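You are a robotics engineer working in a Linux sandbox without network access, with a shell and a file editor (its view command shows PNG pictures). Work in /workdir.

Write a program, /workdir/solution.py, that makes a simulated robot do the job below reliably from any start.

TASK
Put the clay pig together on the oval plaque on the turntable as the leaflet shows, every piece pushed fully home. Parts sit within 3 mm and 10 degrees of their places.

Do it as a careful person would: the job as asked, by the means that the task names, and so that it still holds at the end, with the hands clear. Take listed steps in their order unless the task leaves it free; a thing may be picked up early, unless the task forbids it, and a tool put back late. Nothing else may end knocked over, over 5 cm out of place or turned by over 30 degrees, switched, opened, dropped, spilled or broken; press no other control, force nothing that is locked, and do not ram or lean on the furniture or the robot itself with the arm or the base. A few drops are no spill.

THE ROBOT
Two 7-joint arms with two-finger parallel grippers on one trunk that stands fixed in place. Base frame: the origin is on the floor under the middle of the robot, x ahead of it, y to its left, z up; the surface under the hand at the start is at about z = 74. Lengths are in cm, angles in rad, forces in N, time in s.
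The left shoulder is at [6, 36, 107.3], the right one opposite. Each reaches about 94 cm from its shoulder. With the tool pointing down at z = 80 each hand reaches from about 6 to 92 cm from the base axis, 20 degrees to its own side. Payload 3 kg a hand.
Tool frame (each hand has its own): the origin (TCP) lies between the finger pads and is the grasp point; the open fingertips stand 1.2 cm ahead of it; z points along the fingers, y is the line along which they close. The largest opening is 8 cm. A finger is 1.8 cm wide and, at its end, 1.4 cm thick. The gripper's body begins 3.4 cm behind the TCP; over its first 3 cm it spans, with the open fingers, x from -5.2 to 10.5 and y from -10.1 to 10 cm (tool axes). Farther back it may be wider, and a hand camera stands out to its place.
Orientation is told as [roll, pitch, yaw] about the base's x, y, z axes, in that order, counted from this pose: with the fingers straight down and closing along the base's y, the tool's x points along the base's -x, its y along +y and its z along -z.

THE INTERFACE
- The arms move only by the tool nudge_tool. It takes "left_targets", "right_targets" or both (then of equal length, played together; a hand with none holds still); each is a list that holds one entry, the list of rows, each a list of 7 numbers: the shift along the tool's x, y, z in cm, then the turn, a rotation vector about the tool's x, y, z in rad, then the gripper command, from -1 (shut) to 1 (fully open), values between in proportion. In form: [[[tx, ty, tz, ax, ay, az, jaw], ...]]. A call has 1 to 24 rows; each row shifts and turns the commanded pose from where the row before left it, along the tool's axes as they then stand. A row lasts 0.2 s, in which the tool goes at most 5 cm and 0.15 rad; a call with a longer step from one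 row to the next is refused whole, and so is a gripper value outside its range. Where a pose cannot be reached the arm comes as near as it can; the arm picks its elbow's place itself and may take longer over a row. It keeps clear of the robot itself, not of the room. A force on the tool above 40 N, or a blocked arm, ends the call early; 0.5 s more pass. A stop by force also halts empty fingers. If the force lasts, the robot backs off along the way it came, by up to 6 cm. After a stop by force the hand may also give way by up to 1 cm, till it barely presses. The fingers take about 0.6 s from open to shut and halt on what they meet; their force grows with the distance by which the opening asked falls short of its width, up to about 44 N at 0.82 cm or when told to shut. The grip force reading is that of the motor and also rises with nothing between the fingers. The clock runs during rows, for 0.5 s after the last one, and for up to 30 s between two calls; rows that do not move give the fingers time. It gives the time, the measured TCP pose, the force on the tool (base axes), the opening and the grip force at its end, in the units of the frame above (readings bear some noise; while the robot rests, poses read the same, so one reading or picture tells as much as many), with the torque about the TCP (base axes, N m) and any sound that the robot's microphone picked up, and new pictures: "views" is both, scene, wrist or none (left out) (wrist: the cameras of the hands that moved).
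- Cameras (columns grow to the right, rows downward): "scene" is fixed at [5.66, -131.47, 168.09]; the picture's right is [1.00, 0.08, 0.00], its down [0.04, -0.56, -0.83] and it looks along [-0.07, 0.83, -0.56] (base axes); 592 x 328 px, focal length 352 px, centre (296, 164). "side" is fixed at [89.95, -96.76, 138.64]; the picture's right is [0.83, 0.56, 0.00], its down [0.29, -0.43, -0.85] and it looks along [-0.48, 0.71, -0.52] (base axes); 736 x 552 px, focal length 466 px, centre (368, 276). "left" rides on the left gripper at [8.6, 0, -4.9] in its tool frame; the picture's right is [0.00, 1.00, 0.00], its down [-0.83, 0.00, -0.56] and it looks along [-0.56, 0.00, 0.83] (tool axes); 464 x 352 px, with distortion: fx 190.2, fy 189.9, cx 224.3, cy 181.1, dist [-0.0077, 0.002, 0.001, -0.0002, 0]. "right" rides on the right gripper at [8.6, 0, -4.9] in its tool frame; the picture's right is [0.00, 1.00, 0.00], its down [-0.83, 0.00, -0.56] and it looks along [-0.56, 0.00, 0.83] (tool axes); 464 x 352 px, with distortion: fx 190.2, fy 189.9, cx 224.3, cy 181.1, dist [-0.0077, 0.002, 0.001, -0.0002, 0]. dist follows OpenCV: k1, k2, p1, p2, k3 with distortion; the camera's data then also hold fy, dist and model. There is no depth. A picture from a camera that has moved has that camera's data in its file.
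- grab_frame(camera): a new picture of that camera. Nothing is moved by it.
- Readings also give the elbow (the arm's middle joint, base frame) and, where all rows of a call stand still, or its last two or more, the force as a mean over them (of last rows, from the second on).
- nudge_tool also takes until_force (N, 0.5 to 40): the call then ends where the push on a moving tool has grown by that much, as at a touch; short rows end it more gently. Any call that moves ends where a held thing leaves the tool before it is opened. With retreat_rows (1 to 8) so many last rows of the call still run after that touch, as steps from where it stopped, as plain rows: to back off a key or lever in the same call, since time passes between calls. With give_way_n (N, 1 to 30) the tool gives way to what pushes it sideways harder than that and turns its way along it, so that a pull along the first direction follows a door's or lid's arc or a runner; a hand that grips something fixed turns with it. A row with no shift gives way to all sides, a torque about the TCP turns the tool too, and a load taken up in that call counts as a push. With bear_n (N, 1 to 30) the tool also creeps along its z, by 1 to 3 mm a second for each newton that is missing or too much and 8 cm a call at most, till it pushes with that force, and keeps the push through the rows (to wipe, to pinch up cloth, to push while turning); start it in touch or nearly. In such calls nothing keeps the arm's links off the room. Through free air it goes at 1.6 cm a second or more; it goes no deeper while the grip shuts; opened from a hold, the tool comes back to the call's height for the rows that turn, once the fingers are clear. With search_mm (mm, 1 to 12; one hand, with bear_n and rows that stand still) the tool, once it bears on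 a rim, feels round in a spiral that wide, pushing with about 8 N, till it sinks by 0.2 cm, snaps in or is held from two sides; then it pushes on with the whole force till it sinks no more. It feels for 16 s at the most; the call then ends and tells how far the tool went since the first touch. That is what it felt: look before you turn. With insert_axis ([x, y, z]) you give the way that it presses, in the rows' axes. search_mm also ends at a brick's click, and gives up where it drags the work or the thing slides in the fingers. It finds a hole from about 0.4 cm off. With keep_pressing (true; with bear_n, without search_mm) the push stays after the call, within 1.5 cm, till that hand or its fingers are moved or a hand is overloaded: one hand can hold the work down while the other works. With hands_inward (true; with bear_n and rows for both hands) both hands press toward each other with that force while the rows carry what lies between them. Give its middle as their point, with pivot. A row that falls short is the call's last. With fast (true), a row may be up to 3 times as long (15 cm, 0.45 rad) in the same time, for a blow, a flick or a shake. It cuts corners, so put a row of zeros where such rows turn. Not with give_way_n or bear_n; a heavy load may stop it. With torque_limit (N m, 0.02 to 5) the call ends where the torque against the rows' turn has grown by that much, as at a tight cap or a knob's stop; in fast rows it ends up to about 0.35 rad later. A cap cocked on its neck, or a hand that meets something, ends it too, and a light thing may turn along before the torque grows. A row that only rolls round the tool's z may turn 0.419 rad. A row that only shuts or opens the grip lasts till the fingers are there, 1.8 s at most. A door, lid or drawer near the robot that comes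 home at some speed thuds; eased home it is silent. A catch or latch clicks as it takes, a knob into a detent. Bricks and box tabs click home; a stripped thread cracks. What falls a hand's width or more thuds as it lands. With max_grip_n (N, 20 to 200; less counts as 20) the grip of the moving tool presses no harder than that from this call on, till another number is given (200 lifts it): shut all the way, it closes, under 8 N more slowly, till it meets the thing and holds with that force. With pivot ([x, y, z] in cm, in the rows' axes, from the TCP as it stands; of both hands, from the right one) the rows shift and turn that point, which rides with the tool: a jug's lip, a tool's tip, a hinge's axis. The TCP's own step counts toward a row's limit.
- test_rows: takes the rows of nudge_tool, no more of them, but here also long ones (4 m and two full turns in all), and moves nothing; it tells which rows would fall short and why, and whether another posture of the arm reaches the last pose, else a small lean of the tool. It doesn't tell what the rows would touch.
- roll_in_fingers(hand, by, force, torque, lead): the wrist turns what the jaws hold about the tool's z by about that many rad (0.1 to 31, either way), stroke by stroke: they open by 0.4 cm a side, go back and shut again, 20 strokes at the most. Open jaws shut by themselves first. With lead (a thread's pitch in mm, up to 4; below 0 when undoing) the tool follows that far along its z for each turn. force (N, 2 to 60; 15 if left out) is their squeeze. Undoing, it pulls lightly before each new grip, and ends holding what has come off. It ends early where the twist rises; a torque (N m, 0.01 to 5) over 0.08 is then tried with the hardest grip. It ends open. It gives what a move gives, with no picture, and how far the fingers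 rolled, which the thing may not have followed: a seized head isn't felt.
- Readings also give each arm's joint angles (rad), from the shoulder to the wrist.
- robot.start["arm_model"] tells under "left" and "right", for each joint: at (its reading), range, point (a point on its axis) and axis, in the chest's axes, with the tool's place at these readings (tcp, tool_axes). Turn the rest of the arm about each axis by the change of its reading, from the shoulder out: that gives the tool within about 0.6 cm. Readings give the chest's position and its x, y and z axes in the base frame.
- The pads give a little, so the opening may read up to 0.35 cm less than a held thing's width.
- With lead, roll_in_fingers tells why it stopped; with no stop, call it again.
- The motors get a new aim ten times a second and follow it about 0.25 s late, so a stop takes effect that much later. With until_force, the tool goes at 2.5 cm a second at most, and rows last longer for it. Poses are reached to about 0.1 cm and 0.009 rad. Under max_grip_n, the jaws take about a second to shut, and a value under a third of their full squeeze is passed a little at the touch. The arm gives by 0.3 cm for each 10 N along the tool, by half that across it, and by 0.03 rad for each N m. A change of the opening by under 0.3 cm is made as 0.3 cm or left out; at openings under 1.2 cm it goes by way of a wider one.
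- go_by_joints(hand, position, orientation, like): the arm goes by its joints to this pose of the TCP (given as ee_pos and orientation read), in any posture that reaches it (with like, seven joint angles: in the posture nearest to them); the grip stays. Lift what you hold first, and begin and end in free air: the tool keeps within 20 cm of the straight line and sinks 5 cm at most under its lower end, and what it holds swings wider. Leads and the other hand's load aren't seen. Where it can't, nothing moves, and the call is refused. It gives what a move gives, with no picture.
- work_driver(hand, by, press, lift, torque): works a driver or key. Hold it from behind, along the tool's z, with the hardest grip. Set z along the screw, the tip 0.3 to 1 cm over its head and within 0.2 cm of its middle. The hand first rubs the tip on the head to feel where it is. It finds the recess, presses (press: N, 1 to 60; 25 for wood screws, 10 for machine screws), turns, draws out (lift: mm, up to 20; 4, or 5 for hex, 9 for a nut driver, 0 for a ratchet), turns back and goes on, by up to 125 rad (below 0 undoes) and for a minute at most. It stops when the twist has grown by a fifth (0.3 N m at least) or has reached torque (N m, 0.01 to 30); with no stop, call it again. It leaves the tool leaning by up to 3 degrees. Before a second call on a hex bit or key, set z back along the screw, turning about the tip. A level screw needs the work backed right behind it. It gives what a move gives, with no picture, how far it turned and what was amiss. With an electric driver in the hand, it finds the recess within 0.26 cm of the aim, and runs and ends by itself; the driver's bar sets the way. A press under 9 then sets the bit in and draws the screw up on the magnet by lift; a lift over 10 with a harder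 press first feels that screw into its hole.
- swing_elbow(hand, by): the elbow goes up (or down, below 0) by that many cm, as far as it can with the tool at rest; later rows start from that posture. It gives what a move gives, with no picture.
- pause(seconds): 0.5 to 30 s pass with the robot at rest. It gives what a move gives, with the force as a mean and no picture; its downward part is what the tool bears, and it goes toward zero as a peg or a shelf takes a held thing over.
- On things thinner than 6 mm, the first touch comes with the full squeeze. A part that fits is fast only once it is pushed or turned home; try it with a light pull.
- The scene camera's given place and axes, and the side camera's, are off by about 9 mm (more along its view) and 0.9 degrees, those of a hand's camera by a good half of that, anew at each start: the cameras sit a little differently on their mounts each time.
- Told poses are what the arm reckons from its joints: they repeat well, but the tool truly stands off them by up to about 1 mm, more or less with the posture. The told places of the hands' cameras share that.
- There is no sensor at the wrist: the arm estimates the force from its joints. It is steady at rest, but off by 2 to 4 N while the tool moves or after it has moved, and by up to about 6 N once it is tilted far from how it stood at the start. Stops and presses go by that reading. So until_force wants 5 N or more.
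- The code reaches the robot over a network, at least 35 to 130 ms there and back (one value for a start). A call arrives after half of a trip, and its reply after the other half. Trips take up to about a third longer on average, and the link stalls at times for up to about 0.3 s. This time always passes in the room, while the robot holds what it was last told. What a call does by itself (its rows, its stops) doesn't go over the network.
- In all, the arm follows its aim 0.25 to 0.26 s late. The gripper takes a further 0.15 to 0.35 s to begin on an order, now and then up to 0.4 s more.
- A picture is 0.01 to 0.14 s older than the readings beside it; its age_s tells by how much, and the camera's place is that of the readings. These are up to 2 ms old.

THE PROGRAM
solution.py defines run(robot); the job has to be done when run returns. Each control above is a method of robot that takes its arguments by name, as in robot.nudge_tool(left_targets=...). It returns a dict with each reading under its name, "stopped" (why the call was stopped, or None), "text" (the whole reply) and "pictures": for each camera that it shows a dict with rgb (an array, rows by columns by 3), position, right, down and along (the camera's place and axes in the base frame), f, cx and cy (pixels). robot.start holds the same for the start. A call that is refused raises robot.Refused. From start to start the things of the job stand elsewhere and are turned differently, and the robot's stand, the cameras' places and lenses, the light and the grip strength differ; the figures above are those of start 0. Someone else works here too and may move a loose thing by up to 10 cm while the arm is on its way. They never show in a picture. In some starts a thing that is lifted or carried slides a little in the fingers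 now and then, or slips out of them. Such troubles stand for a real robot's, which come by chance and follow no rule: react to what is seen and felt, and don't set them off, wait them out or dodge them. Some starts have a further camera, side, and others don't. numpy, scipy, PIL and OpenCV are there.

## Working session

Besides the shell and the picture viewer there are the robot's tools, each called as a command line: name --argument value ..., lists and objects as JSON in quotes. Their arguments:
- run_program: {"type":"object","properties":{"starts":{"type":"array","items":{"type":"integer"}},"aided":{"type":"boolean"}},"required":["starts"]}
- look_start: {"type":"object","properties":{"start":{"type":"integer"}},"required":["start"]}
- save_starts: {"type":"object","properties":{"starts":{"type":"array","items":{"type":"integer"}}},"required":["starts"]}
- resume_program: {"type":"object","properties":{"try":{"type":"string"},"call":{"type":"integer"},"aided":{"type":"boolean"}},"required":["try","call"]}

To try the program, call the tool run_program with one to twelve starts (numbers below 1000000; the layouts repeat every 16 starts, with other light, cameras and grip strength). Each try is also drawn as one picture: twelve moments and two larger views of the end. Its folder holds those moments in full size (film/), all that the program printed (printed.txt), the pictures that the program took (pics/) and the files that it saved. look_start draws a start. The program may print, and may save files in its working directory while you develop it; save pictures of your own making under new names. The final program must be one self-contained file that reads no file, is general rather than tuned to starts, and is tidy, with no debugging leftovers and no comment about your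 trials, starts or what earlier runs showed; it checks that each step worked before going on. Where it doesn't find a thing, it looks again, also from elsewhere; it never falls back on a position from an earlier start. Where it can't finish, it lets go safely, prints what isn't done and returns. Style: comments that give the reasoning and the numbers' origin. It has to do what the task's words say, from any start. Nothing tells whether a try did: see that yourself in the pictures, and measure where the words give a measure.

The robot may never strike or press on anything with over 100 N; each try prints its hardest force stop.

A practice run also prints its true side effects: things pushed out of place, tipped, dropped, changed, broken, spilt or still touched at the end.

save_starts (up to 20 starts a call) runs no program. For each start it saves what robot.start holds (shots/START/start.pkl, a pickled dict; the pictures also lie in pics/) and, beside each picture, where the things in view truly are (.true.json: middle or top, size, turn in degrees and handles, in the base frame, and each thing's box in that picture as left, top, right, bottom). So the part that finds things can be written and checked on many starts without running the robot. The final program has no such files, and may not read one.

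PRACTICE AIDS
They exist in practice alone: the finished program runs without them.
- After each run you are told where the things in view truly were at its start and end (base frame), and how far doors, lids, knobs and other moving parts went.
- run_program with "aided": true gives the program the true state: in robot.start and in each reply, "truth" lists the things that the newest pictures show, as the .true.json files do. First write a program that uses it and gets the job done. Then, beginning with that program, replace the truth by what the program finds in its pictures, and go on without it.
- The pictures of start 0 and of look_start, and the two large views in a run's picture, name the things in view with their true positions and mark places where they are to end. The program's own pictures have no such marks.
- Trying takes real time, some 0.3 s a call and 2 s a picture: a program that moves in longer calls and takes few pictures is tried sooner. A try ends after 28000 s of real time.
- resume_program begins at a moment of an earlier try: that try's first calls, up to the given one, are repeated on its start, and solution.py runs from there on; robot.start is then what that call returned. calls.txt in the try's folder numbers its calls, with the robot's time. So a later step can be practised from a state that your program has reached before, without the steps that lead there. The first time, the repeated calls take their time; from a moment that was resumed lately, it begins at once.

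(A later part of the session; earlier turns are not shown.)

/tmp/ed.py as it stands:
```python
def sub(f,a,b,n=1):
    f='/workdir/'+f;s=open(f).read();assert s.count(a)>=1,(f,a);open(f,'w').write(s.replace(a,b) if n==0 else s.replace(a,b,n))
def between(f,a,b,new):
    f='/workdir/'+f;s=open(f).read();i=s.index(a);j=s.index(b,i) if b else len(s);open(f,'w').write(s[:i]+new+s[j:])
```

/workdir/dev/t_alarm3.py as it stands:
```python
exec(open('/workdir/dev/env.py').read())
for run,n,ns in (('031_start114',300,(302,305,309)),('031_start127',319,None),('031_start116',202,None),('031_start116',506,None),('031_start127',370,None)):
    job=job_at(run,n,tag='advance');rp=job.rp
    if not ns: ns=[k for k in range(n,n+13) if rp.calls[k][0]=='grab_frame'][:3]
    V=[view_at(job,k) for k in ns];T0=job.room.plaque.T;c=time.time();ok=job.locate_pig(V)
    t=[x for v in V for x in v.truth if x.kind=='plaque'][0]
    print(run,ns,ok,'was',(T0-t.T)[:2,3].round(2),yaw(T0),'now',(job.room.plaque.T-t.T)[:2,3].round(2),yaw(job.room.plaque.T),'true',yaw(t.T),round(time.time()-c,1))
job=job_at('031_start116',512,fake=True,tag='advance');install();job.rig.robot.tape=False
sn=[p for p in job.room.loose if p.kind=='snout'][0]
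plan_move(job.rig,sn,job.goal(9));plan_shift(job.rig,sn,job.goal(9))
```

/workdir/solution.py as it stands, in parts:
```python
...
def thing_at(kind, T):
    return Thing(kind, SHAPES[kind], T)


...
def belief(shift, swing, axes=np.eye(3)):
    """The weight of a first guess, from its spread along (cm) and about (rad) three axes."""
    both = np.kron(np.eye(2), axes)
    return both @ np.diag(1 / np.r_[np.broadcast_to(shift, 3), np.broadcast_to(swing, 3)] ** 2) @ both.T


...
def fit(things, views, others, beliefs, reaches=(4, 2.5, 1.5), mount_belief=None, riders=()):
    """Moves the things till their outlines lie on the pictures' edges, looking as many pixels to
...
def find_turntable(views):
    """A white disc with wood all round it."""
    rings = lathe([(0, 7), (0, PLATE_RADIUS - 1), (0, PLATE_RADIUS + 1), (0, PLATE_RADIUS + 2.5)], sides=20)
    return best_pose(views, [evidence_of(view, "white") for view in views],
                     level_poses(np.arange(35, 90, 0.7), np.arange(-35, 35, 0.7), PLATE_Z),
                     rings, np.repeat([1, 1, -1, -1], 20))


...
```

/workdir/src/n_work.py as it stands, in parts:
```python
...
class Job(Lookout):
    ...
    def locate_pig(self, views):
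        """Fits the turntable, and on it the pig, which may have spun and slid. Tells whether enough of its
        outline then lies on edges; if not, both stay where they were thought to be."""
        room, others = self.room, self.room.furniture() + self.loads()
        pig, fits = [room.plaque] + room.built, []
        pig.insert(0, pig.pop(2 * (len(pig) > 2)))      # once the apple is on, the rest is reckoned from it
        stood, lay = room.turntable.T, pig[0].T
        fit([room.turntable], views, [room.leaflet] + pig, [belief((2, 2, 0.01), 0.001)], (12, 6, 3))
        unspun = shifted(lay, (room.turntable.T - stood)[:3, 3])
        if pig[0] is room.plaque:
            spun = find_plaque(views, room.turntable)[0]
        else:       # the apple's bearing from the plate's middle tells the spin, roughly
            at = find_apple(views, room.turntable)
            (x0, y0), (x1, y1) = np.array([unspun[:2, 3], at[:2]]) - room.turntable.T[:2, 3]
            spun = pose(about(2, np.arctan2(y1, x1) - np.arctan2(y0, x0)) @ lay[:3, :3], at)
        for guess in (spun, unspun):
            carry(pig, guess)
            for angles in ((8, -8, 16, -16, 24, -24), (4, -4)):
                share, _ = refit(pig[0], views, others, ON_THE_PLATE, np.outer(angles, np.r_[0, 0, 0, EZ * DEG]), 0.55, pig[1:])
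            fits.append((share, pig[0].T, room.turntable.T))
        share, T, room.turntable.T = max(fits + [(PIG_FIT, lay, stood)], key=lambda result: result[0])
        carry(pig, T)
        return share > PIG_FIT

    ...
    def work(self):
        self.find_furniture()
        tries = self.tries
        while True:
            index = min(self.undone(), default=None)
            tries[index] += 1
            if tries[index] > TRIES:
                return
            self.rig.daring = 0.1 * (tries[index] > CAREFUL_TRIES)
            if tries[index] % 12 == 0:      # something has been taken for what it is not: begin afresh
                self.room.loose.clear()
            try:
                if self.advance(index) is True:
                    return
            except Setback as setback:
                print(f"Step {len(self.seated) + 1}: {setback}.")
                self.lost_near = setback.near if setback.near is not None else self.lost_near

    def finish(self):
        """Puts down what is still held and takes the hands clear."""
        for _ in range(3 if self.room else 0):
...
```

```bash
cd /workdir && ./lg 032_start132 288 296 -v | cut -c1-200; ./lg 032_start132 310 317 -v | cut -c1-200; ./lg 032_start132 330 340 -v | cut -c1-200;  ./lg 000_off4_ | tail -4 | sed -E 's/( mo:-)+/ mo-/g; s/( sh:-)+/ sh-/g' | cut -c1-600
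```

```text
#288 431.8 r go_by -> [69.6, -27.69, 107.69] F[0.4, -1.6, 1.4] M[0.09, 0.02, -0.11] g4.68/0.0
#289 434.5 r go_by -> [87.43, -22.92, 81.9] F[0.3, -0.6, 2.1] M[0.02, 0.15, -0.24] g4.68/0.0
refit arm 0.68 66 v1 0.0s
confirm arm [85.12 -22.8 75.77] [0.2 -0.98 0] [err arm [-0.2 0.3 0.5] 1d]
#291 437.3 r nudge 6r [-2.46 -0 4.92] j4.7 {'until_force': 8} -> [85.7, -22.74, 76.59] F[0.7, 0.2, -0.1] M[0.02, 0.22, -0.14] g4.68/0.1
#292 439.0 r nudge 1r [0 0 0] j0.0 -> [85.71, -22.74, 76.61] F[0.83, 0.16, -0.24] M[0.02, 0.23, -0.14] g2.95/29.9
#293 440.3 r nudge 4r [2.46 0 -4.92] j0.0 -> [87.31, -22.96, 81.96] F[0.7, 0.7, -0.4] M[-0.11, 0.12, -0.22] g2.95/30.0
refit arm 0.53 59 v1 0.0s
refit arm 0.62 59 v1 0.1s
load [-1.16 -1.31 0.67] [0.34 0.94 0.06] [err arm [0.3 -0.6 0.4] 2d]
-- lay_down ['right']
#295 443.8 r go_by -> [80.53, -23.55, 82.61] F[-0.2, -1.0, 2.2] M[-0.01, -0.02, -0.38] g0.0/23.4 stopped (right hand): the held thing left the tool; the commanded pose is now the measured one
Step 6: stopped (right hand): the held thing left the tool; the commanded pose is now the measured one
== step 5 arm call 295 t 444
plan_seat 0.0s None
-- lay_down ['right']
#296 446.3 r go_by -> [70.01, -24.82, 83.39] F[0.4, -0.3, 2.2] M[-0.02, 0.06, -0.32] g0.0/22.8
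Step 6: the arm slipped out
== step 5 arm call 297 t 446
-- search [array([70.54, -24.73, 82.55]), 11]

#310 465.8 r go_by -> [84.08, -21.81, 81.95] F[-1.0, -2.4, 1.0] M[0.22, -0.16, -0.13] g3.31/0.1
refit arm 0.72 61 v1 0.0s
confirm arm [84.03 -21.86 75.77] [0.34 -0.94 0] [err arm [0.1 0.4 0.5] 1d]
#312 468.6 r nudge 6r [0 0 5.5] j3.3 {'until_force': 8} -> [84.01, -21.86, 76.42] F[-0.4, -0.8, 1.0] M[0.01, -0.04, -0.01] g3.31/0.1
#313 469.7 r nudge 1r [0 0 0] j0.0 -> [84.02, -21.86, 76.43] F[-0.46, -0.58, 1.15] M[0.01, -0.03, -0.01] g1.51/29.7
#314 471.1 r nudge 4r [0 0 -5.5] j0.0 -> [84.0, -21.87, 81.89] F[-1.3, 0.2, -0.7] M[0.07, -0.12, -0.28] g1.58/0.8
refit arm 0.45 41 v1 0.0s
refit arm 0.58 39 v1 0.1s
load [-1.46 0 0.66] [1 -0 0] [err arm [0 0.1 0.9] 3d]
-- lay_down ['right']
#316 471.9 r go_by -> [84.01, -21.87, 81.92] F[-1.1, 0.9, -0.2] M[0.01, -0.13, -0.34] g0.0/23.0 stopped (right hand): the held thing left the tool; the commanded pose is now the measured one
Step 6: stopped (right hand): the held thing left the tool; the commanded pose is now the measured one
== step 5 arm call 316 t 472
plan_seat 0.0s None
-- lay_down ['right']
#317 474.3 r go_by -> [70.78, -25.24, 83.31] F[0.4, -0.3, 1.0] M[-0.1, -0.15, -0.2] g0.0/23.2
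Step 6: the arm slipped out
== step 5 arm call 318 t 474
-- search [array([70.8 , -25.26, 82.65]), 11]

#330 492.5 r nudge 1r [0 0 0] j3.3 -> [81.08, -24.31, 84.17] F[0.93, 0.16, 0.67] M[-0.25, 0.2, -0.05] g3.31/0.0
#331 495.1 r go_by -> [84.09, -22.29, 81.91] F[-1.2, 1.1, 0.9] M[-0.29, -0.21, -0.33] g3.31/0.1
refit arm 0.72 62 v1 0.0s
confirm arm [84.04 -22.32 75.77] [0.5 -0.87 0] [err arm [-0.9 0.2 0.5] 2d]
#333 498.0 r nudge 6r [0 0 5.5] j3.3 {'until_force': 8} -> [84.08, -22.33, 76.41] F[-1.8, 0.4, 2.1] M[-0.03, -0.43, -0.21] g3.31/0.1
#334 499.1 r nudge 1r [0 0 0] j0.0 -> [84.07, -22.33, 76.4] F[-1.7, 0.49, 2.11] M[-0.03, -0.4, -0.21] g1.51/30.2
#335 500.5 r nudge 4r [0 0 -5.5] j0.0 -> [84.02, -22.36, 81.83] F[-1.3, 0.5, 0.8] M[-0.14, -0.06, -0.21] g1.51/30.2
refit arm 0.32 39 v1 0.0s
refit arm 0.49 37 v1 0.1s
load [-1.46 0 0.64] [1 0 -0] [err arm [0 -0.3 -0.2] 1d]
-- lay_down ['right']
#337 503.0 r go_by -> [70.73, -25.25, 83.18] F[-1.0, -0.8, 0.5] M[-0.05, -0.08, -0.2] g1.51/30.1
refit arm 0.40 39 v1 0.0s
refit arm 0.54 37 v1 0.1s
load [-1.46 0 0.64] [1 0 -0] [err arm [0.1 -0.2 -0.7] 1d]
#339 505.8 r nudge 5r [0 0 4.98] j0.0 {'until_force': 8} -> [70.78, -25.25, 78.15] F[-1.1, -1.2, 0.4] M[0.0, 0.03, -0.13] g1.51/29.9
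#340 507.3 r nudge 1r [0 0 0] j2.3 -> [70.78, -25.24, 78.15] F[-1.06, -1.16, 0.61] M[-0.01, 0.02, -0.13] g2.3/0.1

trotter@73: insp insp mo:l5.6 mo:l5.3 @90 se:c0.7 way_1.4s_None x115**** ok
trotter@117: PROV @123 mo:l6.3 @134 se:c0.8 way_1.2s_None x116**** ok
arm@157: PROV @164 insp insp mo:r9.8 mo- @180 se:c0.8 way_1.6s_None way_1.6s_None way_1.6s_None x98***** ok
arm@208: mo- make mo:r10.4 sh:r7.7 <Step 6: the grip on the arm failed> @215 sear @224 PLATE @244 <Traceback (most recent call last):> <File "/workdir/dev/t_off.py", line 27, in <module>> <File "/workdir/src/n_work.py", line 511, in work> <File "<string>", line 15, in g> <File "/workdir/src/n_work.py", line 463, in advance> <File "/workdir/src/n_work.py", line 481, in hunt> <TypeError: <lambda>() got an unexpected keyword argument 'again'> <END 5 404 41>
```

```bash
cd /workdir && cat src/a_maths.py src/c_solid.py src/d_parts.py; cat build_final
```

```text
import collections
import contextlib
import functools
import itertools
from dataclasses import dataclass, field

import cv2
import numpy as np
from scipy import interpolate, linalg, ndimage, optimize
from scipy.sparse.csgraph import shortest_path
from scipy.spatial import ConvexHull
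from scipy.spatial.transform import Rotation

# ----------------------------------------------------------------------------------------------
# Poses: 4 x 4 matrices, cm and rad
# ----------------------------------------------------------------------------------------------
DEG = np.pi / 180
EX, EY, EZ = np.eye(3)
TOOL_DOWN = np.diag([-1.0, 1.0, -1.0])      # the tool's axes at roll = pitch = yaw = 0
HANDS = ("left", "right")


def unit(v):
    v = np.asarray(v, float)
    return v / np.maximum(np.linalg.norm(v, axis=-1, keepdims=True), 1e-12)


def grid(*axes):
    """All combinations of the values on the axes, one to a row."""
    return np.stack(np.meshgrid(*axes, indexing="ij"), -1).reshape(-1, len(axes))


def turn(vector):
    return Rotation.from_rotvec(np.asarray(vector, float)).as_matrix()


def turn_vector(matrix):
    return Rotation.from_matrix(matrix).as_rotvec()


def about(axis, angles):
    """Rotation matrices about coordinate axis 0, 1 or 2, for an array of angles."""
    angles = np.asarray(angles, float)
    i, j = (axis + 1) % 3, (axis + 2) % 3
    out = np.zeros(angles.shape + (3, 3))
    out[..., axis, axis] = 1
    out[..., i, i] = out[..., j, j] = np.cos(angles)
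    out[..., j, i] = np.sin(angles)
    out[..., i, j] = -out[..., j, i]
    return out


def pose(rot=np.eye(3), at=(0, 0, 0)):
    rot, at = np.asarray(rot, float), np.asarray(at, float)
    out = np.zeros(np.broadcast_shapes(rot.shape[:-2], at.shape[:-1]) + (4, 4))
    out[..., :3, :3], out[..., :3, 3], out[..., 3, 3] = rot, at, 1
    return out


def inverse(T):
    rot = np.swapaxes(T[..., :3, :3], -1, -2)
    return pose(rot, -(rot @ T[..., :3, 3:])[..., 0])


def place(T, points):
    """The points (n x 3, or one) as they lie when their frame has the pose T (one, or a stack)."""
    points = np.asarray(points, float)
    if points.ndim == 1:
        return T[..., :3, :3] @ points + T[..., :3, 3]
    return points @ np.swapaxes(T[..., :3, :3], -1, -2) + T[..., None, :3, 3]


def shifted(T, by):
    out = np.array(T)
    out[..., :3, 3] += by
    return out


def frame_from(z, x_near):
    """Axes with the given z, and x as near as may be to x_near."""
    z = unit(z)
    y = unit(np.cross(z, x_near))
    return np.stack([np.cross(y, z), y, np.broadcast_to(z, y.shape)], -1)


def angle_between(a, b):
    return np.arccos(np.clip(np.sum(unit(a) * unit(b), -1), -1, 1))


def turn_between(A, B):
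    return np.arccos(np.clip((np.sum(A[..., :3, :3] * B[..., :3, :3], (-1, -2)) - 1) / 2, -1, 1))


def roll_of(T):
    """The turn about z that a pose or a set of axes holds."""
    return np.arctan2(T[1, 0] - T[0, 1], T[0, 0] + T[1, 1])


def wrap(angle):
    return (angle + np.pi) % (2 * np.pi) - np.pi


def blend(A, B, shares):
    """Poses on the straight way from A to B."""
    shares = np.asarray(shares, float)[:, None]
    swing = turn_vector(A[:3, :3].T @ B[:3, :3])
    return pose(A[:3, :3] @ turn(shares * swing), A[:3, 3] + shares * (B[:3, 3] - A[:3, 3]))


# ----------------------------------------------------------------------------------------------
# Shapes: every thing is a few convex solids, each of one colour
# ----------------------------------------------------------------------------------------------
def skin_of(triangles, spacing):
    """Points on the triangles, one to each cell of a grid that fine."""
    n = int(np.linalg.norm(triangles - np.roll(triangles, 1, 1), axis=2).max() / spacing) + 1
    shares = np.array([(i, j, n - i - j) for i in range(n + 1) for j in range(n + 1 - i)]) / n
    points = np.r_[triangles.reshape(-1, 3), (shares @ triangles).reshape(-1, 3)]
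    return points[np.unique(np.round(points / spacing), axis=0, return_index=True)[1]].astype(np.float32)


class Solid:
    def __init__(self, points, colour):
        hull = ConvexHull(points)
        self.points, self.colour = np.asarray(points, float)[hull.vertices], colour
        self.planes = np.unique(hull.equations.round(5), axis=0).astype(np.float32)
        self.middle = (self.points.min(0) + self.points.max(0)) / 2
        self.radius = np.linalg.norm(self.points - self.middle, axis=1).max()
        self.skin = skin_of(hull.points[hull.simplices], 0.3 if self.radius < 6 else 0.6)

    def outside(self, points):
        """Roughly how far the points lie outside it; below zero inside."""
        return (points @ self.planes[:, :3].T + self.planes[:, 3]).max(-1)

    def entry(self, origin, rays):
        """How far along each unit ray from origin the solid begins; infinite where it is missed."""
        out = np.full(len(rays), np.inf)
        along = rays @ (self.middle - origin)
        hits = np.flatnonzero(np.sum((self.middle - origin) ** 2) - along ** 2 < self.radius ** 2)
        depths = -np.float32(self.planes[:, :3] @ origin + self.planes[:, 3])
        for near in np.array_split(hits, len(hits) * len(depths) // 100000 + 1) if len(hits) else ():
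            slope = np.float32(rays[near]) @ self.planes[:, :3].T
            t = depths / np.where(slope == 0, 1e-12, slope)
            first, last = np.where(slope < 0, t, -np.inf).max(1), np.where(slope >= 0, t, np.inf).min(1)
            out[near] = np.where((first < last) & (last > 0), first, np.inf)
        return out


def lathe(profile, stretch=1.0, sides=28, rings=0):
    """Points of a shape turned about z from (height, radius) pairs; stretch scales its y."""
    z, r = np.array(profile, float).T
    if rings:
        steps = np.linspace(0, len(z) - 1, rings)
        z, r = interpolate.CubicSpline(np.arange(len(z)), np.c_[z, r])(steps).T
    a = 2 * np.pi * np.arange(sides) / sides
    return np.stack([np.outer(r, np.cos(a)), stretch * np.outer(r, np.sin(a)),
                     np.outer(z, np.ones(sides))], -1).reshape(-1, 3)


def ball(at, radii):
    a = np.linspace(0.15, np.pi - 0.15, 7)
    return lathe(np.c_[np.cos(a), np.sin(a)], sides=12) * radii * 1.015 + at


def box(low, high):
    return np.array(list(itertools.product(*zip(low, high))), float)


def cut(points, faces):
    """The points, with those beyond the faces (poses, z outward) drawn in toward the middle."""
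    centre = points.mean(0)
    for face in faces:
        over = (points - centre) @ face[:3, 2] / ((face[:3, 3] - centre) @ face[:3, 2])
        points = centre + (points - centre) / np.maximum(over, 1)[:, None]
    return points


def mark(face, radius, stretch=1.0, sides=14):
    """A dark spot on a face: the mouth of a hole or a painted mark."""
    return Solid(place(face, lathe([(0, radius), (0.03, radius)], stretch, sides)), "dark")


def face_at(at, azimuth, elevation):
    """A face of the pig, which looks along -y; azimuth 90 is its +x side (degrees). The face's z
    points outward and its x lies level, or across the pig where it faces sideways or up."""
    a, e = azimuth * DEG, elevation * DEG
    out = np.array([np.sin(a) * np.cos(e), -np.cos(a) * np.cos(e), np.sin(e)])
    return pose(frame_from(out, EX), at)


@dataclass(eq=False)
class Thing:
    kind: str
    solids: list
    T: np.ndarray


def carry(things, T):
    """Moves the things as one, so that the first has the pose T."""
    move = T @ inverse(things[0].T)
    for thing in things[1:]:
        thing.T = move @ thing.T
    things[0].T = T


# ----------------------------------------------------------------------------------------------
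# The kit. Sizes are the parts' outlines as the hand cameras show them; profiles are (height,
# radius). A part's origin is the middle of the face that it sits on, its z points away from that
# face, and the pig looks along -y.
# ----------------------------------------------------------------------------------------------
DOWEL = 1.22                # how far dowels and pegs stand out
DOWEL_RADIUS = 0.275
HOLE_RADIUS = 0.29
PLAQUE_TOP, ROD_TOP, ROD_AT = 1.32, 10.0, 1.2
PLAQUE_RADII = np.array([7.98, 6.22])
BODY_TOP, COLLAR_TOP, HEAD_TOP = 5.51, 1.155, 4.68
PEGS = {"trotter": [(2.62, -3.62), (-2.62, -3.62)], "apple": [(5.74, 0)]}
ARM_FACES = [face_at((s * 1.70, -1.58, 3.63), s * 46, 25.5) for s in (1, -1)]
TAIL_FACE = face_at((0, 2.56, 2.0), 180, 26)
EAR_FACES = [face_at((s * 1.945, 0, 3.81), s * 90, 41) for s in (1, -1)]
SNOUT_FACE = face_at((0, -2.37, 2.17), 0, 20)
HAT_FACE = pose(at=(0, 0, HEAD_TOP))
SNOUT_TOP, NOSTRIL_AT = 1.46, 0.42
TROTTER_STRETCH = 1.345     # its length over its width
UNDERSIDE = pose(about(0, np.pi))


def rounded(profile, stretch=1.0, sides=28):
    return lathe(profile, stretch, sides, rings=2 * len(profile) - 1)


def pin(foot, tip):
    """A dowel or peg on the z axis, chamfered at its tip."""
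    shoulder = tip - 0.19 * np.sign(tip - foot)
    return lathe([(foot, DOWEL_RADIUS), (shoulder, DOWEL_RADIUS), (tip, DOWEL_RADIUS - 0.125)], sides=16)


def make_shapes():
    dowel = Solid(pin(0, -DOWEL), "wood")
    torso = cut(rounded([(0, 1.88), (0.6, 2.49), (1.4, 2.79), (2.3, 2.81), (3.3, 2.72), (4.4, 2.39),
                         (BODY_TOP, 1.58)], sides=48), ARM_FACES)
    head_faces = EAR_FACES + [SNOUT_FACE, HAT_FACE]
    skull = cut(rounded([(0, 1.53), (0.5, 2.18), (1.2, 2.6), (2.1, 2.75), (3.1, 2.59), (4.0, 2.12),
                         (HEAD_TOP + 0.02, 1.23)], sides=48), head_faces)
    rod = np.r_[box((-0.4, -0.4, PLAQUE_TOP), (0.4, 0.4, ROD_TOP - 0.25)),
                box((-0.17, -0.17, ROD_TOP - 0.1), (0.17, 0.17, ROD_TOP))]
    return {
        "plaque": [Solid(lathe([(0, 0.994), (PLAQUE_TOP - 0.35, 1), (PLAQUE_TOP, 0.971)], sides=48)
                         * np.r_[PLAQUE_RADII, 1], "cream"),
                   Solid(rod + (0, ROD_AT, 0), "wood")]
        + [Solid(pin(0, 1.27) + (*at, PLAQUE_TOP), "wood") for at in PEGS["trotter"] + PEGS["apple"]],
        "body": [Solid(cut(torso, [TAIL_FACE]), "clay"),
                 Solid(torso[(place(inverse(TAIL_FACE), torso)[:, 1] < -2.7) & (torso[:, 1] > 0)], "clay"),
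                 mark(pose(about(2, np.pi / 4), (0, 0, BODY_TOP)), 0.594, sides=4)]
        + [mark(face, HOLE_RADIUS) for face in ARM_FACES + [TAIL_FACE]],
        "head": [Solid(skull, "clay")] + [mark(face, HOLE_RADIUS) for face in head_faces]
        + [Solid(ball((s * 1.147, -2.05, 3.6), 0.235), "dark") for s in (1, -1)],
        "collar": [Solid(rounded([(0, 1.83), (0.58, 2.11), (COLLAR_TOP, 1.86)]), "red"),
                   mark(pose(at=(0, 0, COLLAR_TOP)), 0.63), mark(UNDERSIDE, 0.63)],
        "apple": [Solid(rounded([(0, 0.79), (0.4, 1.11), (1.0, 1.3), (1.6, 1.31), (2.16, 1.14), (2.45, 0.62),
                                 (2.5, 0.05)]), "red"),
                  Solid(ball((0, 0, 2.62), (0.13, 0.13, 0.35)), "dark"), mark(UNDERSIDE, HOLE_RADIUS)],
        "trotter": [Solid(rounded([(0, 0.98), (0.4, 1.18), (0.9, 1.225), (1.4, 1.155), (1.93, 0.87), (2.15, 0.43),
                                   (2.2, 0.03)], TROTTER_STRETCH), "clay"), mark(UNDERSIDE, HOLE_RADIUS)],
        "arm": [Solid(rounded([(0, 0.70), (0.7, 0.83), (1.5, 0.865), (2.1, 0.83), (2.67, 0.70), (2.93, 0.34),
                               (2.98, 0.03)]), "clay"), dowel],
        "ear": [Solid(rounded([(0, 0.86), (0.4, 1.01), (0.9, 1.07), (1.5, 0.97), (2.1, 0.65), (2.7, 0.16)],
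                              0.54), "clay"), dowel],
        "snout": [Solid(rounded([(0, 1.01), (0.73, 1.135), (SNOUT_TOP, 1.02)]), "clay"), dowel]
        + [mark(pose(at=(s * NOSTRIL_AT, 0, SNOUT_TOP)), 0.2, 1.45) for s in (1, -1)],
        "tail": [Solid(lathe([(0, 0.65), (1.8, 0.667), (2.3, 0.35)]), "clay"), dowel],
        "hat": [Solid(rounded([(0, 0.88), (0.5, 0.92), (1.1, 0.86), (1.7, 0.71), (2.4, 0.45)]), "red"), dowel,
                Solid(lathe([(2.4, 0.45), (2.8, 0.2)]), "red"), Solid(ball((0, 0, 2.99), 0.28), "white")],
    }


SHAPES = make_shapes()


@dataclass
class Kind:
    waist: float            # the height at which the part is widest, and so is gripped
    width: float            # across x there
    depth: float            # across y there
    turns: int              # in how many turns about z it looks the same; 0 for a round part
    stroke: float           # how far it slides from the first touch till it is home
    tilts: tuple            # degrees from upright at which it rests on a top; the first is the handiest
    fill: float = 1.0       # how much of its shape the clay fills: the tail is a coil

    @property
    def long_axis(self):
        """x or y: the one that stays level when the part lies on its side."""
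        return int(self.depth > self.width)


KINDS = {
    "body": Kind(2.9, 5.5, 5.5, 1, ROD_TOP - PLAQUE_TOP, (0,)),
    "apple": Kind(1.35, 2.6, 2.6, 0, 1.27, (0,)),
    "trotter": Kind(1.0, 2.35, 3.2, 1, 1.27, (0, 90, 148, 180)),
    "arm": Kind(1.5, 1.68, 1.68, 0, DOWEL, (90, 0)),
    "collar": Kind(0.6, 4.1, 4.1, 0, ROD_TOP - PLAQUE_TOP - BODY_TOP, (0,)),
    "tail": Kind(1.5, 1.35, 1.35, 0, DOWEL, (90, 0), 0.8),
    "head": Kind(2.15, 5.35, 5.35, 1, ROD_TOP - PLAQUE_TOP - BODY_TOP - COLLAR_TOP, (0,)),
    "snout": Kind(0.73, 2.25, 2.25, 2, DOWEL, (90, 0, 180)),
    "ear": Kind(0.95, 2.13, 1.2, 2, DOWEL, (90, 0)),
    "hat": Kind(0.6, 1.8, 1.8, 0, DOWEL, (106, 0)),
}

MARKED = ("trotter", "snout")       # only a small mark tells how these are turned

# The leaflet's order: each part's kind, the part that takes it, and its place on that one.
STEPS = ([("body", "plaque", pose(at=(0, ROD_AT, PLAQUE_TOP)))]
         + [(kind, "plaque", pose(at=(*at, PLAQUE_TOP))) for kind in ("apple", "trotter") for at in PEGS[kind]]
         + [("arm", "body", face) for face in ARM_FACES]
         + [("collar", "plaque", pose(at=(0, ROD_AT, PLAQUE_TOP + BODY_TOP))), ("tail", "body", TAIL_FACE),
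            ("head", "plaque", pose(at=(0, ROD_AT, PLAQUE_TOP + BODY_TOP + COLLAR_TOP))),
            ("snout", "head", SNOUT_FACE)]
         + [("ear", "head", face) for face in EAR_FACES] + [("hat", "head", HAT_FACE)])


def thing_at(kind, T):
    return Thing(kind, SHAPES[kind], T)


#!/bin/bash
cd /workdir; cat src/*.py > solution.py
```

```bash
cd /workdir && cat src/k_find.py
```

```text
# ----------------------------------------------------------------------------------------------
# Telling the loose parts. The pictures carve out the space that is filled with something of a
# part's colour; shapes are tried on each lump, fitted to the edges and judged by their pixels; and
# the kit's list decides between them.
# ----------------------------------------------------------------------------------------------
VOXEL = 0.3


def part_likeness(rgb, ground):
    """How much pixels look like clay and like the red parts. Dust on the wood is half as grey. Plate and
    plaque are nearly as grey as the clay, the one 0.05 cooler and the other 0.05 warmer: ground tells their
    warmth, where they lie behind."""
    _, warmth, redness = tones(rgb)
    red = step((redness - 0.14) / 0.05)
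    return step((0.31 - warmth) / 0.07) * step((np.abs(warmth - ground) - 0.027) / 0.012) * (1 - red), red


def backdrop(room, view, pixels, known, raised):
    """For each pixel: how far the sight is free, or zero if a part would not stand out there; the colour
    of the thing behind; and its warmth if it is the plate's or plaque's top and raised parts are sought."""
    eye, rays = view.T[:3, 3], view.rays(pixels)
    far, behind = first_hits(view.screens + room.furniture() + [room.plaque] + room.built + list(known), eye, rays)
    far, ground = np.minimum(far, 200), np.full(len(rays), 9.0)
    plain = np.isin(behind, ("", "wood")) & room.meets_table(eye, rays)
    for colour, height in (("white", PLATE_Z), ("cream", PLATE_Z + PLAQUE_TOP)):
        top = (behind == colour) & (np.abs(eye[2] + far * rays[:, 2] - height) < 0.1)
        if raised and top.any():
            ground[top], plain[top] = np.median(tones(view.sample(pixels[top]))[1]), True
    return far * plain, behind, ground


def carve(room, views, low, high, known=()):
    """For each voxel of the box between the corners how surely it is clay and how surely red."""
    axes = [np.arange(a, b, VOXEL) for a, b in zip(low, high)]
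    points = grid(*axes).astype(np.float32)
    alive = np.flatnonzero(room.on_table(points) & (room.distance(points) > -0.3))
    sums = np.zeros((len(points), 4), np.float32)           # clay, red, weight, and pictures
    for view in views:
        sight, _, ground = backdrop(room, view, view.coarse_pixels(), known, low[2] > BLOCK_Z)
        maps = np.dstack([*part_likeness(view.rgb, view.spread_least(ground)), view.spread_least(sight)])
        pixels, far = view.project(points[alive]), np.linalg.norm(points[alive] - view.T[:3, 3], axis=1)
        clay, red, free = view.sample(pixels, maps.astype(np.float32)).T
        seen = view.holds(pixels) & (free > far)
        sums[alive] += np.c_[clay, red, np.ones(len(far)), far / 25] * (seen * 25 / far)[:, None]
        alive = alive[sums[alive, 2] - sums[alive, :2].sum(1) < 0.9 + 0.3 * sums[alive, 2]]
    share = np.zeros((len(points), 2), np.float32)
    share[alive] = sums[alive, :2] / np.maximum(sums[alive, 2:3], 0.8) * (sums[alive, 3:] > 1.5)
    return share.reshape(*map(len, axes), 2)


class Patch:
    """The pixels of a picture round a spot, with their votes for each colour against bare wood."""

    def __init__(self, room, view, centre, radius, known=()):
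        self.view, self.eye, scale = view, view.T[:3, 3], view.scale(centre)
        rim = view.project(centre + ball(0, radius))
        stride = max(1.0, scale / 11)
        columns, rows = (np.arange(a, b, stride) for a, b in zip(np.maximum(rim.min(0), 1),
                                                                 np.minimum(rim.max(0), view.size - 2)))
        self.weight = 0
        if min(len(rows), len(columns)) < 5 or place(inverse(view.T), centre)[2] < 3:
            return
        pixels = grid(rows, columns)[:, ::-1]
        rays, rgb = view.rays(pixels), view.sample(pixels)
        sight, behind, ground = backdrop(room, view, pixels, known, centre[2] > PLATE_Z)
        off = np.linalg.norm(np.cross(centre - self.eye, rays), axis=1)
        clear = (sight > np.linalg.norm(centre - self.eye) - 1) & (off < radius)
        light, warmth, redness = tones(rgb)
        clay, red = part_likeness(rgb, ground)
        table = clear & (behind == "") & (warmth > 0.45)
        bright = step((light - np.median(light[table] if table.any() else light) - 0.16) / 0.07)
        dowel = np.where(behind == "", bright * (1 - clay - red), looks_like("wood", light, warmth, redness))
        size = int(scale / stride) | 1
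        spot = cv2.morphologyEx(light.reshape(len(rows), -1).astype(np.float32), cv2.MORPH_BLACKHAT,
                                cv2.getStructuringElement(cv2.MORPH_ELLIPSE, (size, size))).ravel()
        dark = step((spot - 0.35) / 0.12)
        # Dowels and holes are small, but they tell which way a part points: they count double.
        votes = {"clay": 2 * clay - 1 - 0.5 * dark * clay, "red": 2 * red - 1, "white": clay - 0.3,
                 "wood": 2 * (dowel - 0.25) * (behind != "wood") - clay - red,
                 "dark": 3 * np.maximum(dark, 0.5 * (1 - clay - red)) - 1}
        area = (stride * np.linalg.norm(centre - self.eye) / view.focal[0]) ** 2 * (rays @ view.T[:3, 2]) ** 3
        self.rays, self.area = rays[clear], area[clear]
        self.votes = {colour: vote[clear] * self.area for colour, vote in votes.items()}
        self.share = self.area.sum() / (np.pi * radius ** 2)
        self.weight = min(scale, 14) ** 2 * (self.area[off[clear] < 1.0].sum() > 0.6)

    def judge(self, thing):
        """The votes that the thing gets, its area in sight and its whole area, in square cm."""
        colours = first_hits([thing], self.eye, self.rays)[1]
        return np.array([sum(vote[colours == colour].sum() for colour, vote in self.votes.items()),
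                         self.area[colours != ""].sum()])


def patches_at(room, views, centre, radius, known=(), most=5):
    near = sorted((view for view in views if view.holds(view.project(centre), -10)), key=lambda v: -v.scale(centre))
    patches = [patch for patch in (Patch(room, view, centre, radius, known) for view in near[:most + 2]) if patch.weight]
    return sorted(patches, key=lambda patch: -patch.weight * patch.share)[:most]


def verdict(thing, patches):
    """The votes for the thing as a mean over the patches, and as a share of all that it could get."""
    weights = np.array([patch.weight for patch in patches])
    votes, areas = np.array([patch.judge(thing) for patch in patches]).T
    whole = np.minimum(np.array([patch.share for patch in patches]) + 0.25, 1)
    return weights @ votes / (weights @ whole), weights @ votes / max(weights @ areas, 1e-6)


@functools.cache
def attitudes(kind):
    """Ways in which the kind may lie, as poses with its middle over the origin and its lowest point
    at z = 0; which of them are usual; and points inside it and in a shell round it."""
    size, solids = KINDS[kind], [solid for solid in SHAPES[kind] if solid.colour != "dark"]
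    tilts = sorted({0, 30, 60, 90, 120, 150, 180} | set(size.tilts))
    rolls = (0, 45, 90, 135) if size.width != size.depth else (0,)
    yaw, tilt, roll = np.array([(yaw, tilt, roll) for tilt in tilts for roll in rolls for yaw in range(0, 360, 15)
                                if 0 < tilt < 180 or (roll == 0 and yaw < (180 if len(rolls) > 1 else 1))]).T
    rot = about(2, yaw * DEG) @ about(size.long_axis, tilt * DEG) @ about(2, roll * DEG)
    at = -rot @ solids[0].middle
    at[:, 2] = -(rot[:, 2] @ np.concatenate([solid.points for solid in solids]).T).min(1)
    points = np.random.default_rng(0).uniform(-1, 1, (2500, 3)) * (solids[0].radius + 0.6) + solids[0].middle
    depth = solids[0].outside(points)
    probes = np.r_[points[depth < -0.1][:40], points[(depth > 0.15) & (depth < 0.6)][:40]]
    return pose(rot, at), np.isin(tilt, size.tilts) & (roll == 0), probes


def rests(kind):
    """One pose for each of the usual ways."""
    (poses, usual, _), axis = attitudes(kind), KINDS[kind].long_axis
    return poses[usual & (poses[:, axis, axis] > 0.999)]


def guesses(room, kind, filled, low, seed, most=3):
    """The best few ways, with axes well apart, to lay the kind into the filled voxels at the seed."""
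    poses, usual, probes = attitudes(kind)
    floors = np.unique([room.floor(seed, inset) for inset in (-1.2, 0, 1.2)])
    shifts = grid(*[np.arange(-2, 3) * VOXEL] * 2, floors) + [*seed[:2], 0]
    strides = np.array(filled.strides) // filled.itemsize
    offsets, bases = ((np.rint(p / VOXEL) @ strides).astype(np.int32) for p in (place(poses, probes), shifts - low))
    match = np.stack([filled.take(offsets + base, mode="clip") @ np.repeat([0.025, -0.01], 40) for base in bases], 1)
    score, out = match.max(1) + 0.1 * usual, []
    while len(out) < most and score.max() > max([0.3] + [best - 0.2 for best, _, _ in out]):
        i = score.argmax()
        out.append((score[i], thing_at(kind, shifted(poses[i], shifts[match[i].argmax()])), usual[i]))
        score[(angle_between(poses[:, :3, 2], poses[i, :3, 2]) < 50 * DEG) & (usual <= usual[i])] = 0
    return out


def lies_as_usual(thing):
    size, up = KINDS[thing.kind], thing.T[2, :3]
    return (min(abs(np.arccos(np.clip(up[2], -1, 1)) / DEG - np.array(size.tilts))) < 3
            and (size.width == size.depth or abs(up[size.long_axis]) < 0.05))


def resting_belief(usual):
    return belief((0.5, 0.5, 0.004), (0.003, 0.003, 0.3)) if usual else belief((0.5, 0.5, 0.1), 0.2)


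def turn_to_marks(thing, views, any_way):
    """Turns a rounded part about its axis, or any way, till its dark marks lie on dark spots."""
    marks = np.array([solid.middle for solid in thing.solids if solid.colour == "dark"])
    centre = thing.solids[0].middle
    turns = about(2, np.arange(0, 360, 6) * DEG)
    if any_way:
        turns = np.r_[turns, Rotation.random(12000, random_state=0).as_matrix()]
    poses = thing.T @ pose(turns, centre - turns @ centre)
    points, score = place(poses, marks), np.zeros(len(poses))
    for view in views:
        size = int(view.scale(middle(thing)) * 1.3) | 1
        spots = cv2.morphologyEx(tones(view.rgb)[0], cv2.MORPH_BLACKHAT, np.ones((size, size), np.uint8))
        spots = cv2.GaussianBlur(np.minimum(spots, 0.8), (0, 0), size / 7)
        facing = np.sum(unit(points - middle(thing)) * unit(view.T[:3, 3] - points), -1)
        score += ((view.sample(view.project(points), spots) - 0.15) * np.clip(2 * facing - 0.5, 0, 1)).sum(1)
    thing.T = poses[score.argmax()]


def nostrils(snout, view, others):
    """Fits two dark ovals, blurred as the picture blurs them, to the snout's face. Returns the turn about
    its axis that they ask for, how unsure that is, and how dark the fainter one is; None without sight."""
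    face = shifted(snout.T, SNOUT_TOP * snout.T[:3, 2])
    eye, rim = place(inverse(face), view.T[:3, 3]), lathe([(0, 0.85)], sides=8)
    facing, pixels = unit(eye)[2], view.project(rim, face)
    if (facing < 0.25 or not view.holds(pixels).all() or view.scale(face[:3, 3]) < 7
            or not unhidden(view.T, place(face, rim), view.screens + others).all()):
        return None
    points = grid(*[np.arange(-0.9, 0.91, 0.06)] * 2, [0])
    points = points[np.linalg.norm(points, axis=1) < 0.88]
    light = tones(view.sample(view.project(points, face)))[0]
    slope = np.diff(view.project([EX, 0 * EX, EY], face), axis=0)
    blur, ramps = 0.7 ** 2 * np.linalg.inv(slope @ slope.T * [[1, -1], [-1, 1]]), np.c_[points[:, :2], np.ones(len(points))]

    def misfit(guess):
        rot = about(2, guess[0])[:2, :2]
        shape = np.linalg.inv(rot @ np.diag([0.11, 0.16]) ** 2 @ rot.T + blur)
        ovals = [np.exp(-0.5 * np.sum(d @ shape * d, 1)) for d in
                 (points[:, :2] - guess[1:] - side * NOSTRIL_AT * rot[:, 0] for side in (1, -1))]
        terms = np.c_[np.transpose(ovals), ramps]
        amounts = np.linalg.solve(terms.T @ terms, terms.T @ light)
        return light - terms @ amounts, -amounts[:2].max()

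    starts = grid(np.arange(-90, 90, 20) * DEG, [-0.2, 0, 0.2], [-0.2, 0, 0.2])
    first = min(starts, key=lambda guess: (lambda rest, dark: rest.std() + (dark < 0))(*misfit(guess)))
    best = optimize.least_squares(lambda guess: misfit(guess)[0], first, max_nfev=15).x
    rest, dark = misfit(best)
    # A quarter of a pixel between the two nostrils, and what a degree of error in the axis does to a slanted view.
    doubt = np.hypot(0.25 / (2 * NOSTRIL_AT * view.scale(face[:3, 3])), DEG) / facing
    return wrap(2 * best[0]) / 2, doubt, dark * (rest.std() < 0.3 * dark)


def read_nostrils(snout, views, others):
    """Turns the snout to its nostrils. Tells whether they show; None if its face is in no picture."""
    readings = [reading for reading in (nostrils(snout, view, others) for view in views) if reading]
    votes = [np.exp(2j * roll) / doubt ** 2 for roll, doubt, dark in readings if dark > 0.3]    # they are 0.5 to 1.4 dark
    snout.T = snout.T @ pose(about(2, np.angle(sum(votes)) / 2))
    return bool(votes) if readings else None


def read_cleft(trotter, views, others):
    """Turns the trotter to its cleft, a dark line under 1 mm wide up the middle of one end. Tells whether
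    either end shows."""
    points, normals = tokens(trotter)
    x, z = grid(np.arange(-10, 11) * 0.05, np.linspace(0.75, 1.45, 8)).T
    y, votes = TROTTER_STRETCH * np.sqrt((1.225 - 0.4 * (z - 0.95) ** 2) ** 2 - x ** 2), []
    for view in views:
        plain = ((np.sum(unit(view.T[:3, 3] - points) * normals, 1) > 0.5) & (view.scale(points) > 7.5)
                 & view.holds(view.project(points), 8) & unhidden(view.T, points, view.screens + others))
        for end in np.array([-1, 1])[plain]:
            across = tones(view.sample(view.project(np.c_[x, end * y, z], trotter.T)))[0].reshape(21, -1).mean(1)
            dip = np.max(np.minimum(across[:-8], across[8:]) - across[4:-4])
            votes.append(-end * np.clip(dip - 0.17, -0.12, 0.25))      # it is 0.3 to 0.8 deep, shading under 0.1
    trotter.T = trotter.T @ pose(about(2, np.pi * (sum(votes) < 0)))
    return bool(votes)


def tokens(thing):
    """Where a trotter's cleft may be and a snout's nostrils are, and which way those spots face."""
    points, normals = ([(0, -1.65, 1.1), (0, 1.65, 1.1)], [-EY, EY]) if thing.kind == "trotter" else ([1.5 * EZ], [EZ])
    return place(thing.T, points), np.array(normals) @ thing.T[:3, :3].T


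def read_tokens(thing, views, others):
    """The outline does not tell how a trotter or a snout is turned, nor always which end of a snout is
    which. Turns them to their marks, and tells whether the pictures show these."""
    if thing.kind == "trotter":
        return read_cleft(thing, views, others)
    shown = read_nostrils(thing, views, others)
    if not shown:
        reverse = thing_at("snout", thing.T @ pose(about(0, np.pi), SNOUT_TOP * EZ))
        shown_there = read_nostrils(reverse, views, others)
        edges = [refit(thing_at("snout", T), views, others, belief(0.05, 0.03))[0] for T in (thing.T, reverse.T)]
        if shown_there or (shown is False and edges[1] > edges[0]):
            thing.T, shown = reverse.T, shown_there
    return bool(shown)


def silhouette(thing, view):
    return cv2.convexHull(view.project(thing.solids[0].points, thing.T).astype(np.float32))


def explained(spots, thing, views):
    """Which of the spots lie before, in or behind the thing in most of the pictures."""
    count = np.zeros(len(spots))
    for view in views:
        mask, ring = np.zeros(view.size[::-1], np.uint8), silhouette(thing, view).round().astype(np.int32)
        cv2.polylines(cv2.fillConvexPoly(mask, ring, 1), [ring], True, 1, int(0.7 * view.scale(middle(thing))) + 1)
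        count += view.sample(view.project(spots), mask)
    return count > 0.55 * len(views)


@dataclass
class Candidate:
    thing: Thing
    score: float
    views: list

    def overlap(self, second):
        """The share of its pixels that the second one claims as well."""
        rings = [(silhouette(self.thing, view), silhouette(second.thing, view)) for view in self.views]
        return np.mean([cv2.intersectConvexConvex(a, b)[0] / max(cv2.contourArea(a), 1) for a, b in rings])


def try_shapes(room, rough, patches):
    """Fits the rough guesses at one spot, and returns the best candidate of each kind."""
    views, best, others = [patch.view for patch in patches], {}, [room.turntable, room.block, room.plaque] + room.built
    for _, thing, usual in sorted(rough, key=lambda guess: -guess[0] * guess[1].solids[0].radius):
        if np.pi * thing.solids[0].radius ** 2 < 0.5 * max([0] + [found.score for found in best.values()]):
            continue
        fit([thing], views, others, [resting_belief(usual)], (4, 2))
        if thing.kind in ("body", "head", "snout") or (thing.kind in ("trotter", "apple") and not usual):
            turn_to_marks(thing, views, not usual and thing.kind != "snout")
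            fit([thing], views, others, [resting_belief(usual)], (2.5, 1.5))
        score, quality = verdict(thing, patches)
        score *= 1 if usual else 0.95
        if quality > 0.3 * KINDS[thing.kind].fill and (thing.kind not in best or score > best[thing.kind].score):
            best[thing.kind] = Candidate(thing, score, views)
    return list(best.values())


def recognise(room, views, wanted, low, high, known=()):
    """Finds parts of the wanted kinds (a list, with repeats) in the box between the corners."""
    share, found = carve(room, views, low, high, known), []
    for channel, colour in enumerate(("clay", "red")):
        kinds = [kind for kind in dict.fromkeys(wanted) if SHAPES[kind][0].colour == colour]
        filled = step((share[..., channel] - 0.62) / 0.15)
        smooth = ndimage.gaussian_filter(filled, 0.45 / VOXEL)
        spots = low + VOXEL * np.argwhere(smooth > 0.25)
        heights = (smooth + 0.3 * ndimage.distance_transform_edt(smooth > 0.5, VOXEL))[smooth > 0.25]
        heights *= spots[:, 2] < room.floor(spots, -1) + 3.1        # no part has its middle higher
        while kinds and np.any(heights > 0.25):
            seed = spots[heights.argmax()]
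            heights[np.linalg.norm(spots - seed, axis=1) < 1.0] = 0
            rough = [guess for kind in kinds for guess in guesses(room, kind, filled, low, seed)]
            large = any(KINDS[thing.kind].width > 4 for _, thing, _ in rough)
            patches = patches_at(room, views, seed, 4.6 if large else 3.6, known) if rough else []
            tried = try_shapes(room, rough, patches) if patches else []
            if tried:
                best = max(tried, key=lambda candidate: candidate.score)
                heights[explained(spots, best.thing, best.views)] = 0
                found += tried
    if not found:
        return []
    rows = [[candidate.thing.kind == kind for candidate in found] for kind in KINDS]
    rows += [[candidate is a or candidate is b for candidate in found] for a, b in itertools.combinations(found, 2)
             if SHAPES[a.thing.kind][0].colour == SHAPES[b.thing.kind][0].colour
             and np.linalg.norm(middle(a.thing) - middle(b.thing)) < 10 and max(a.overlap(b), b.overlap(a)) > 0.4]
    limits = [wanted.count(kind) for kind in KINDS] + [1] * (len(rows) - len(KINDS))
    chosen = optimize.milp([-candidate.score for candidate in found], integrality=1, bounds=optimize.Bounds(0, 1),
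                           constraints=optimize.LinearConstraint(np.array(rows, float), ub=limits)).x
    return [candidate.thing for candidate, taken in zip(found, chosen) if taken > 0.5]
```

```bash
cd /workdir && export OPENBLAS_NUM_THREADS=1; cat > /tmp/p.py <<'E'
exec(open('/workdir/dev/ed.py').read())
f='src/n_work.py'
sub(f,"""        pig, fits = [room.plaque] + room.built, []
""","""        pig, places, fits = [room.plaque] + room.built, [], []
""")
sub(f,"""        fit([room.turntable], views, [room.leaflet] + pig, [belief((2, 2, 0.01), 0.001)], (12, 6, 3))
        unspun""","""        for guess in (stood, find_turntable(views)[0]):
            seen = thing_at("turntable", guess)
            places.append((fit([seen], views, [room.leaflet] + pig, [belief((2, 2, 0.01), 0.001)], (12, 6, 3))[0, 0], seen.T))
        room.turntable.T = max(places, key=lambda result: result[0])[1]
        unspun""")
sub(f,"""                self.lost_near = setback.near if setback.near is not None else self.lost_near
""","""                self.lost_near = setback.near if setback.near is not None else self.lost_near
            except ValueError as error:     # a fit or a plan that had nothing to go by
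                print(f"Step {len(self.seated) + 1} could not be worked out: {error}.")
""")
sub('src/a_maths.py',"import collections\n",'''"""Puts the clay pig together on its plaque, in the leaflet's order.

The hand cameras survey the table, and models of the kit's parts are fitted to the pictures. For each step a
grip is planned that suits both the place where the part lies and its seat; where there is none, the part is
first laid down in a handier way, or the turntable is slid aside and later back. The fits are loose and the
plate spins under less force than the arms can feel, so the pictures do the guiding: one hand holds the part
over its seat, the other looks on from the side, and the part goes in by steps till it is seen to be home.

Job.advance does one thing at a time, chosen from what is known just then. Whatever does not go as planned
raises a Setback, after which the part or the pig is looked for anew and the step is tried again.
"""
import collections
''')
E
python3 /tmp/p.py; sed -i '/^job=job_at/,$d' dev/t_alarm3.py; python3 dev/t_alarm3.py; ./build_final; python3 -m pyflakes solution.py 2>&1 | head; awk 'length>125' solution.py | wc -l; grep -n -i -E "open\(|pickle|truth|start [0-9]|\brun [0-9]|trial|debug|TODO" solution.py; wc solution.py
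```

```text
031_start114 (302, 305, 309) True was [-0.03 -0.07] -89.1 now [0.07 0.05] -88.7 true -89.0 4.8
031_start127 [319, 321, 325] True was [ 0.44 -0.55] -56.4 now [ 0.04 -0.26] -33.7 true -30.0 5.9
031_start116 [202, 208, 213] True was [ 0.15 -0.04] -88.6 now [ 0.08 -0.05] -89.1 true -89.0 1.2
031_start116 [506, 508, 512] True was [ -0.08 -12.75] -89.5 now [ 0.03 -0.07] -90.5 true -91.0 2.5
031_start127 [373, 375, 377] True was [-1.22  0.33] -25.5 now [-0.1  -0.01] -91.1 true -91.0 6.2
python3.13: No module named pyflakes
8
  2853  19732 156696 solution.py
```

```bash
cd /workdir && python3 - <<'E'
import ast,re,collections
s=open('solution.py').read();t=ast.parse(s)
names=collections.Counter(re.findall(r'[A-Za-z_]\w*',re.sub(r'""".*?"""|#[^\n]*','',s,flags=re.S)))
defs=[n.name for n in ast.walk(t) if isinstance(n,(ast.FunctionDef,ast.ClassDef))]
for n in t.body:
    if isinstance(n,ast.Assign): defs+=[x.id for tg in n.targets for x in ast.walk(tg) if isinstance(x,ast.Name)]
    if isinstance(n,(ast.Import,ast.ImportFrom)): defs+=[a.name for a in n.names]
print([d for d in defs if names[d]<2])
# unused locals and parameters
for f in ast.walk(t):
    if isinstance(f,ast.FunctionDef):
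        st={x.id for x in ast.walk(f) if isinstance(x,ast.Name) and isinstance(x.ctx,ast.Store)}|{a.arg for a in f.args.args}
        ld={x.id for x in ast.walk(f) if isinstance(x,ast.Name) and isinstance(x.ctx,ast.Load)}
        u=st-ld-{'_','self'}
        if u: print(f.name,u)
attrs=collections.Counter(x.attr for x in ast.walk(t) if isinstance(x,ast.Attribute) and isinstance(x.ctx,ast.Load))
print({x.attr for x in ast.walk(t) if isinstance(x,ast.Attribute) and isinstance(x.ctx,ast.Store) and not attrs[x.attr]})
E
awk 'length>124 {print FILENAME":"FNR": "length}' src/*.py
```

```text
['field', 'numpy']
distance {'x'}
set()
src/e_view.py:262: 129
src/h_plan.py:219: 125
src/h_plan.py:312: 129
src/j_eyes.py:27: 125
src/j_eyes.py:62: 128
src/m_job.py:90: 128
src/n_work.py:303: 128
src/n_work.py:318: 126
src/n_work.py:353: 126
src/n_work.py:365: 128
```

```bash
cd /workdir && grep -n "def force" -A2 src/g_rig.py; grep -n "\.force(\|\.outside(\|frame_from\|\.holds(" src/*.py | grep -v "holds(" | head; awk 'length>122 {print FILENAME":"FNR": "$0}' src/*.py; grep -n "def distance" -A4 src/f_room.py
```

```text
61:    def force(self, hand):
62-        return np.array(self.read.get(hand + "_mean force", self.read[hand + "_force"]))
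63-
src/a_maths.py:90:def frame_from(z, x_near):
src/c_solid.py:78:    return pose(frame_from(out, EX), at)
src/k_find.py:121:    depth = solids[0].outside(points)
src/e_view.py:262:         pixels = grid(*[np.arange(max(a, 3), min(b, size - 4), stride) for a, b, size in zip(rim.min(0), rim.max(0), view.size)])
src/h_plan.py:219:     costs = (costs + posture_costs(rig.arms[hand], tools, np.isfinite(costs)) + 0.3 * turn_between(tools, rig.tool(hand)))[0]
src/h_plan.py:284:     """Of taking the part to the goal as it lies; if it lies badly, nothing so long as it can be tipped a good way back."""
src/h_plan.py:312:     options = sorted((cost, level[:, i].argmin(), i) for level in levels for i, cost in enumerate(level.min(0)) if cost < np.inf)
src/j_eyes.py:27:         view.screens = gripper_at(view.tool, rig.gap(hand), "palm") + gripper_at(rig.tool(other(hand)), rig.gap(other(hand)))
src/j_eyes.py:62:         yaw, pitch, side, distance = grid(np.arange(0, 360, 30), pitches, [0, -27, 27][:3 if len(foci) < 3 else 1], distances).T
src/k_find.py:189:     blur, ramps = 0.7 ** 2 * np.linalg.inv(slope @ slope.T * [[1, -1], [-1, 1]]), np.c_[points[:, :2], np.ones(len(points))]
src/m_job.py:14:     """The share of its outline that lies on edges where a part really is; on the pale plate its lit side does not show."""
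src/m_job.py:90:         low = np.r_[np.maximum(centre - radius, room.centre + (TABLE_FRONT, TABLE_END)), (PLATE_Z if raised else TABLE_Z) - 0.2]
src/n_work.py:157:         lowest = min(place(part.T, skin(part))[:, 2].min(), place(rig.tool(hand), gripper_skin(reach.opening))[:, 2].min())
src/n_work.py:303:                 more = self.look(place(goal, [0.3 * EZ]), distances, 14, [part], goal[None, :3, 2], most=1, pitches=LOW_PITCHES)
src/n_work.py:318:         views = self.look(points[:1], (12, 15), 19, [part], normals[:1], most=1 + (part.kind == "snout"), pitches=LOW_PITCHES)
src/n_work.py:353:             places.append((fit([seen], views, [room.leaflet] + pig, [belief((2, 2, 0.01), 0.001)], (12, 6, 3))[0, 0], seen.T))
src/n_work.py:365:                 share, _ = refit(pig[0], views, others, ON_THE_PLATE, np.outer(angles, np.r_[0, 0, 0, EZ * DEG]), 0.55, pig[1:])
155:    def distance(self, points):
156-        """How far the points are from the furniture."""
157-        x, y, z = np.moveaxis(points, -1, 0)
158-        beyond = self.beyond_plate(points)
159-        half = LEAFLET_SIZE[0] / 2 + 0.5        # the leaflet and its stand, with 0.5 cm to spare
```

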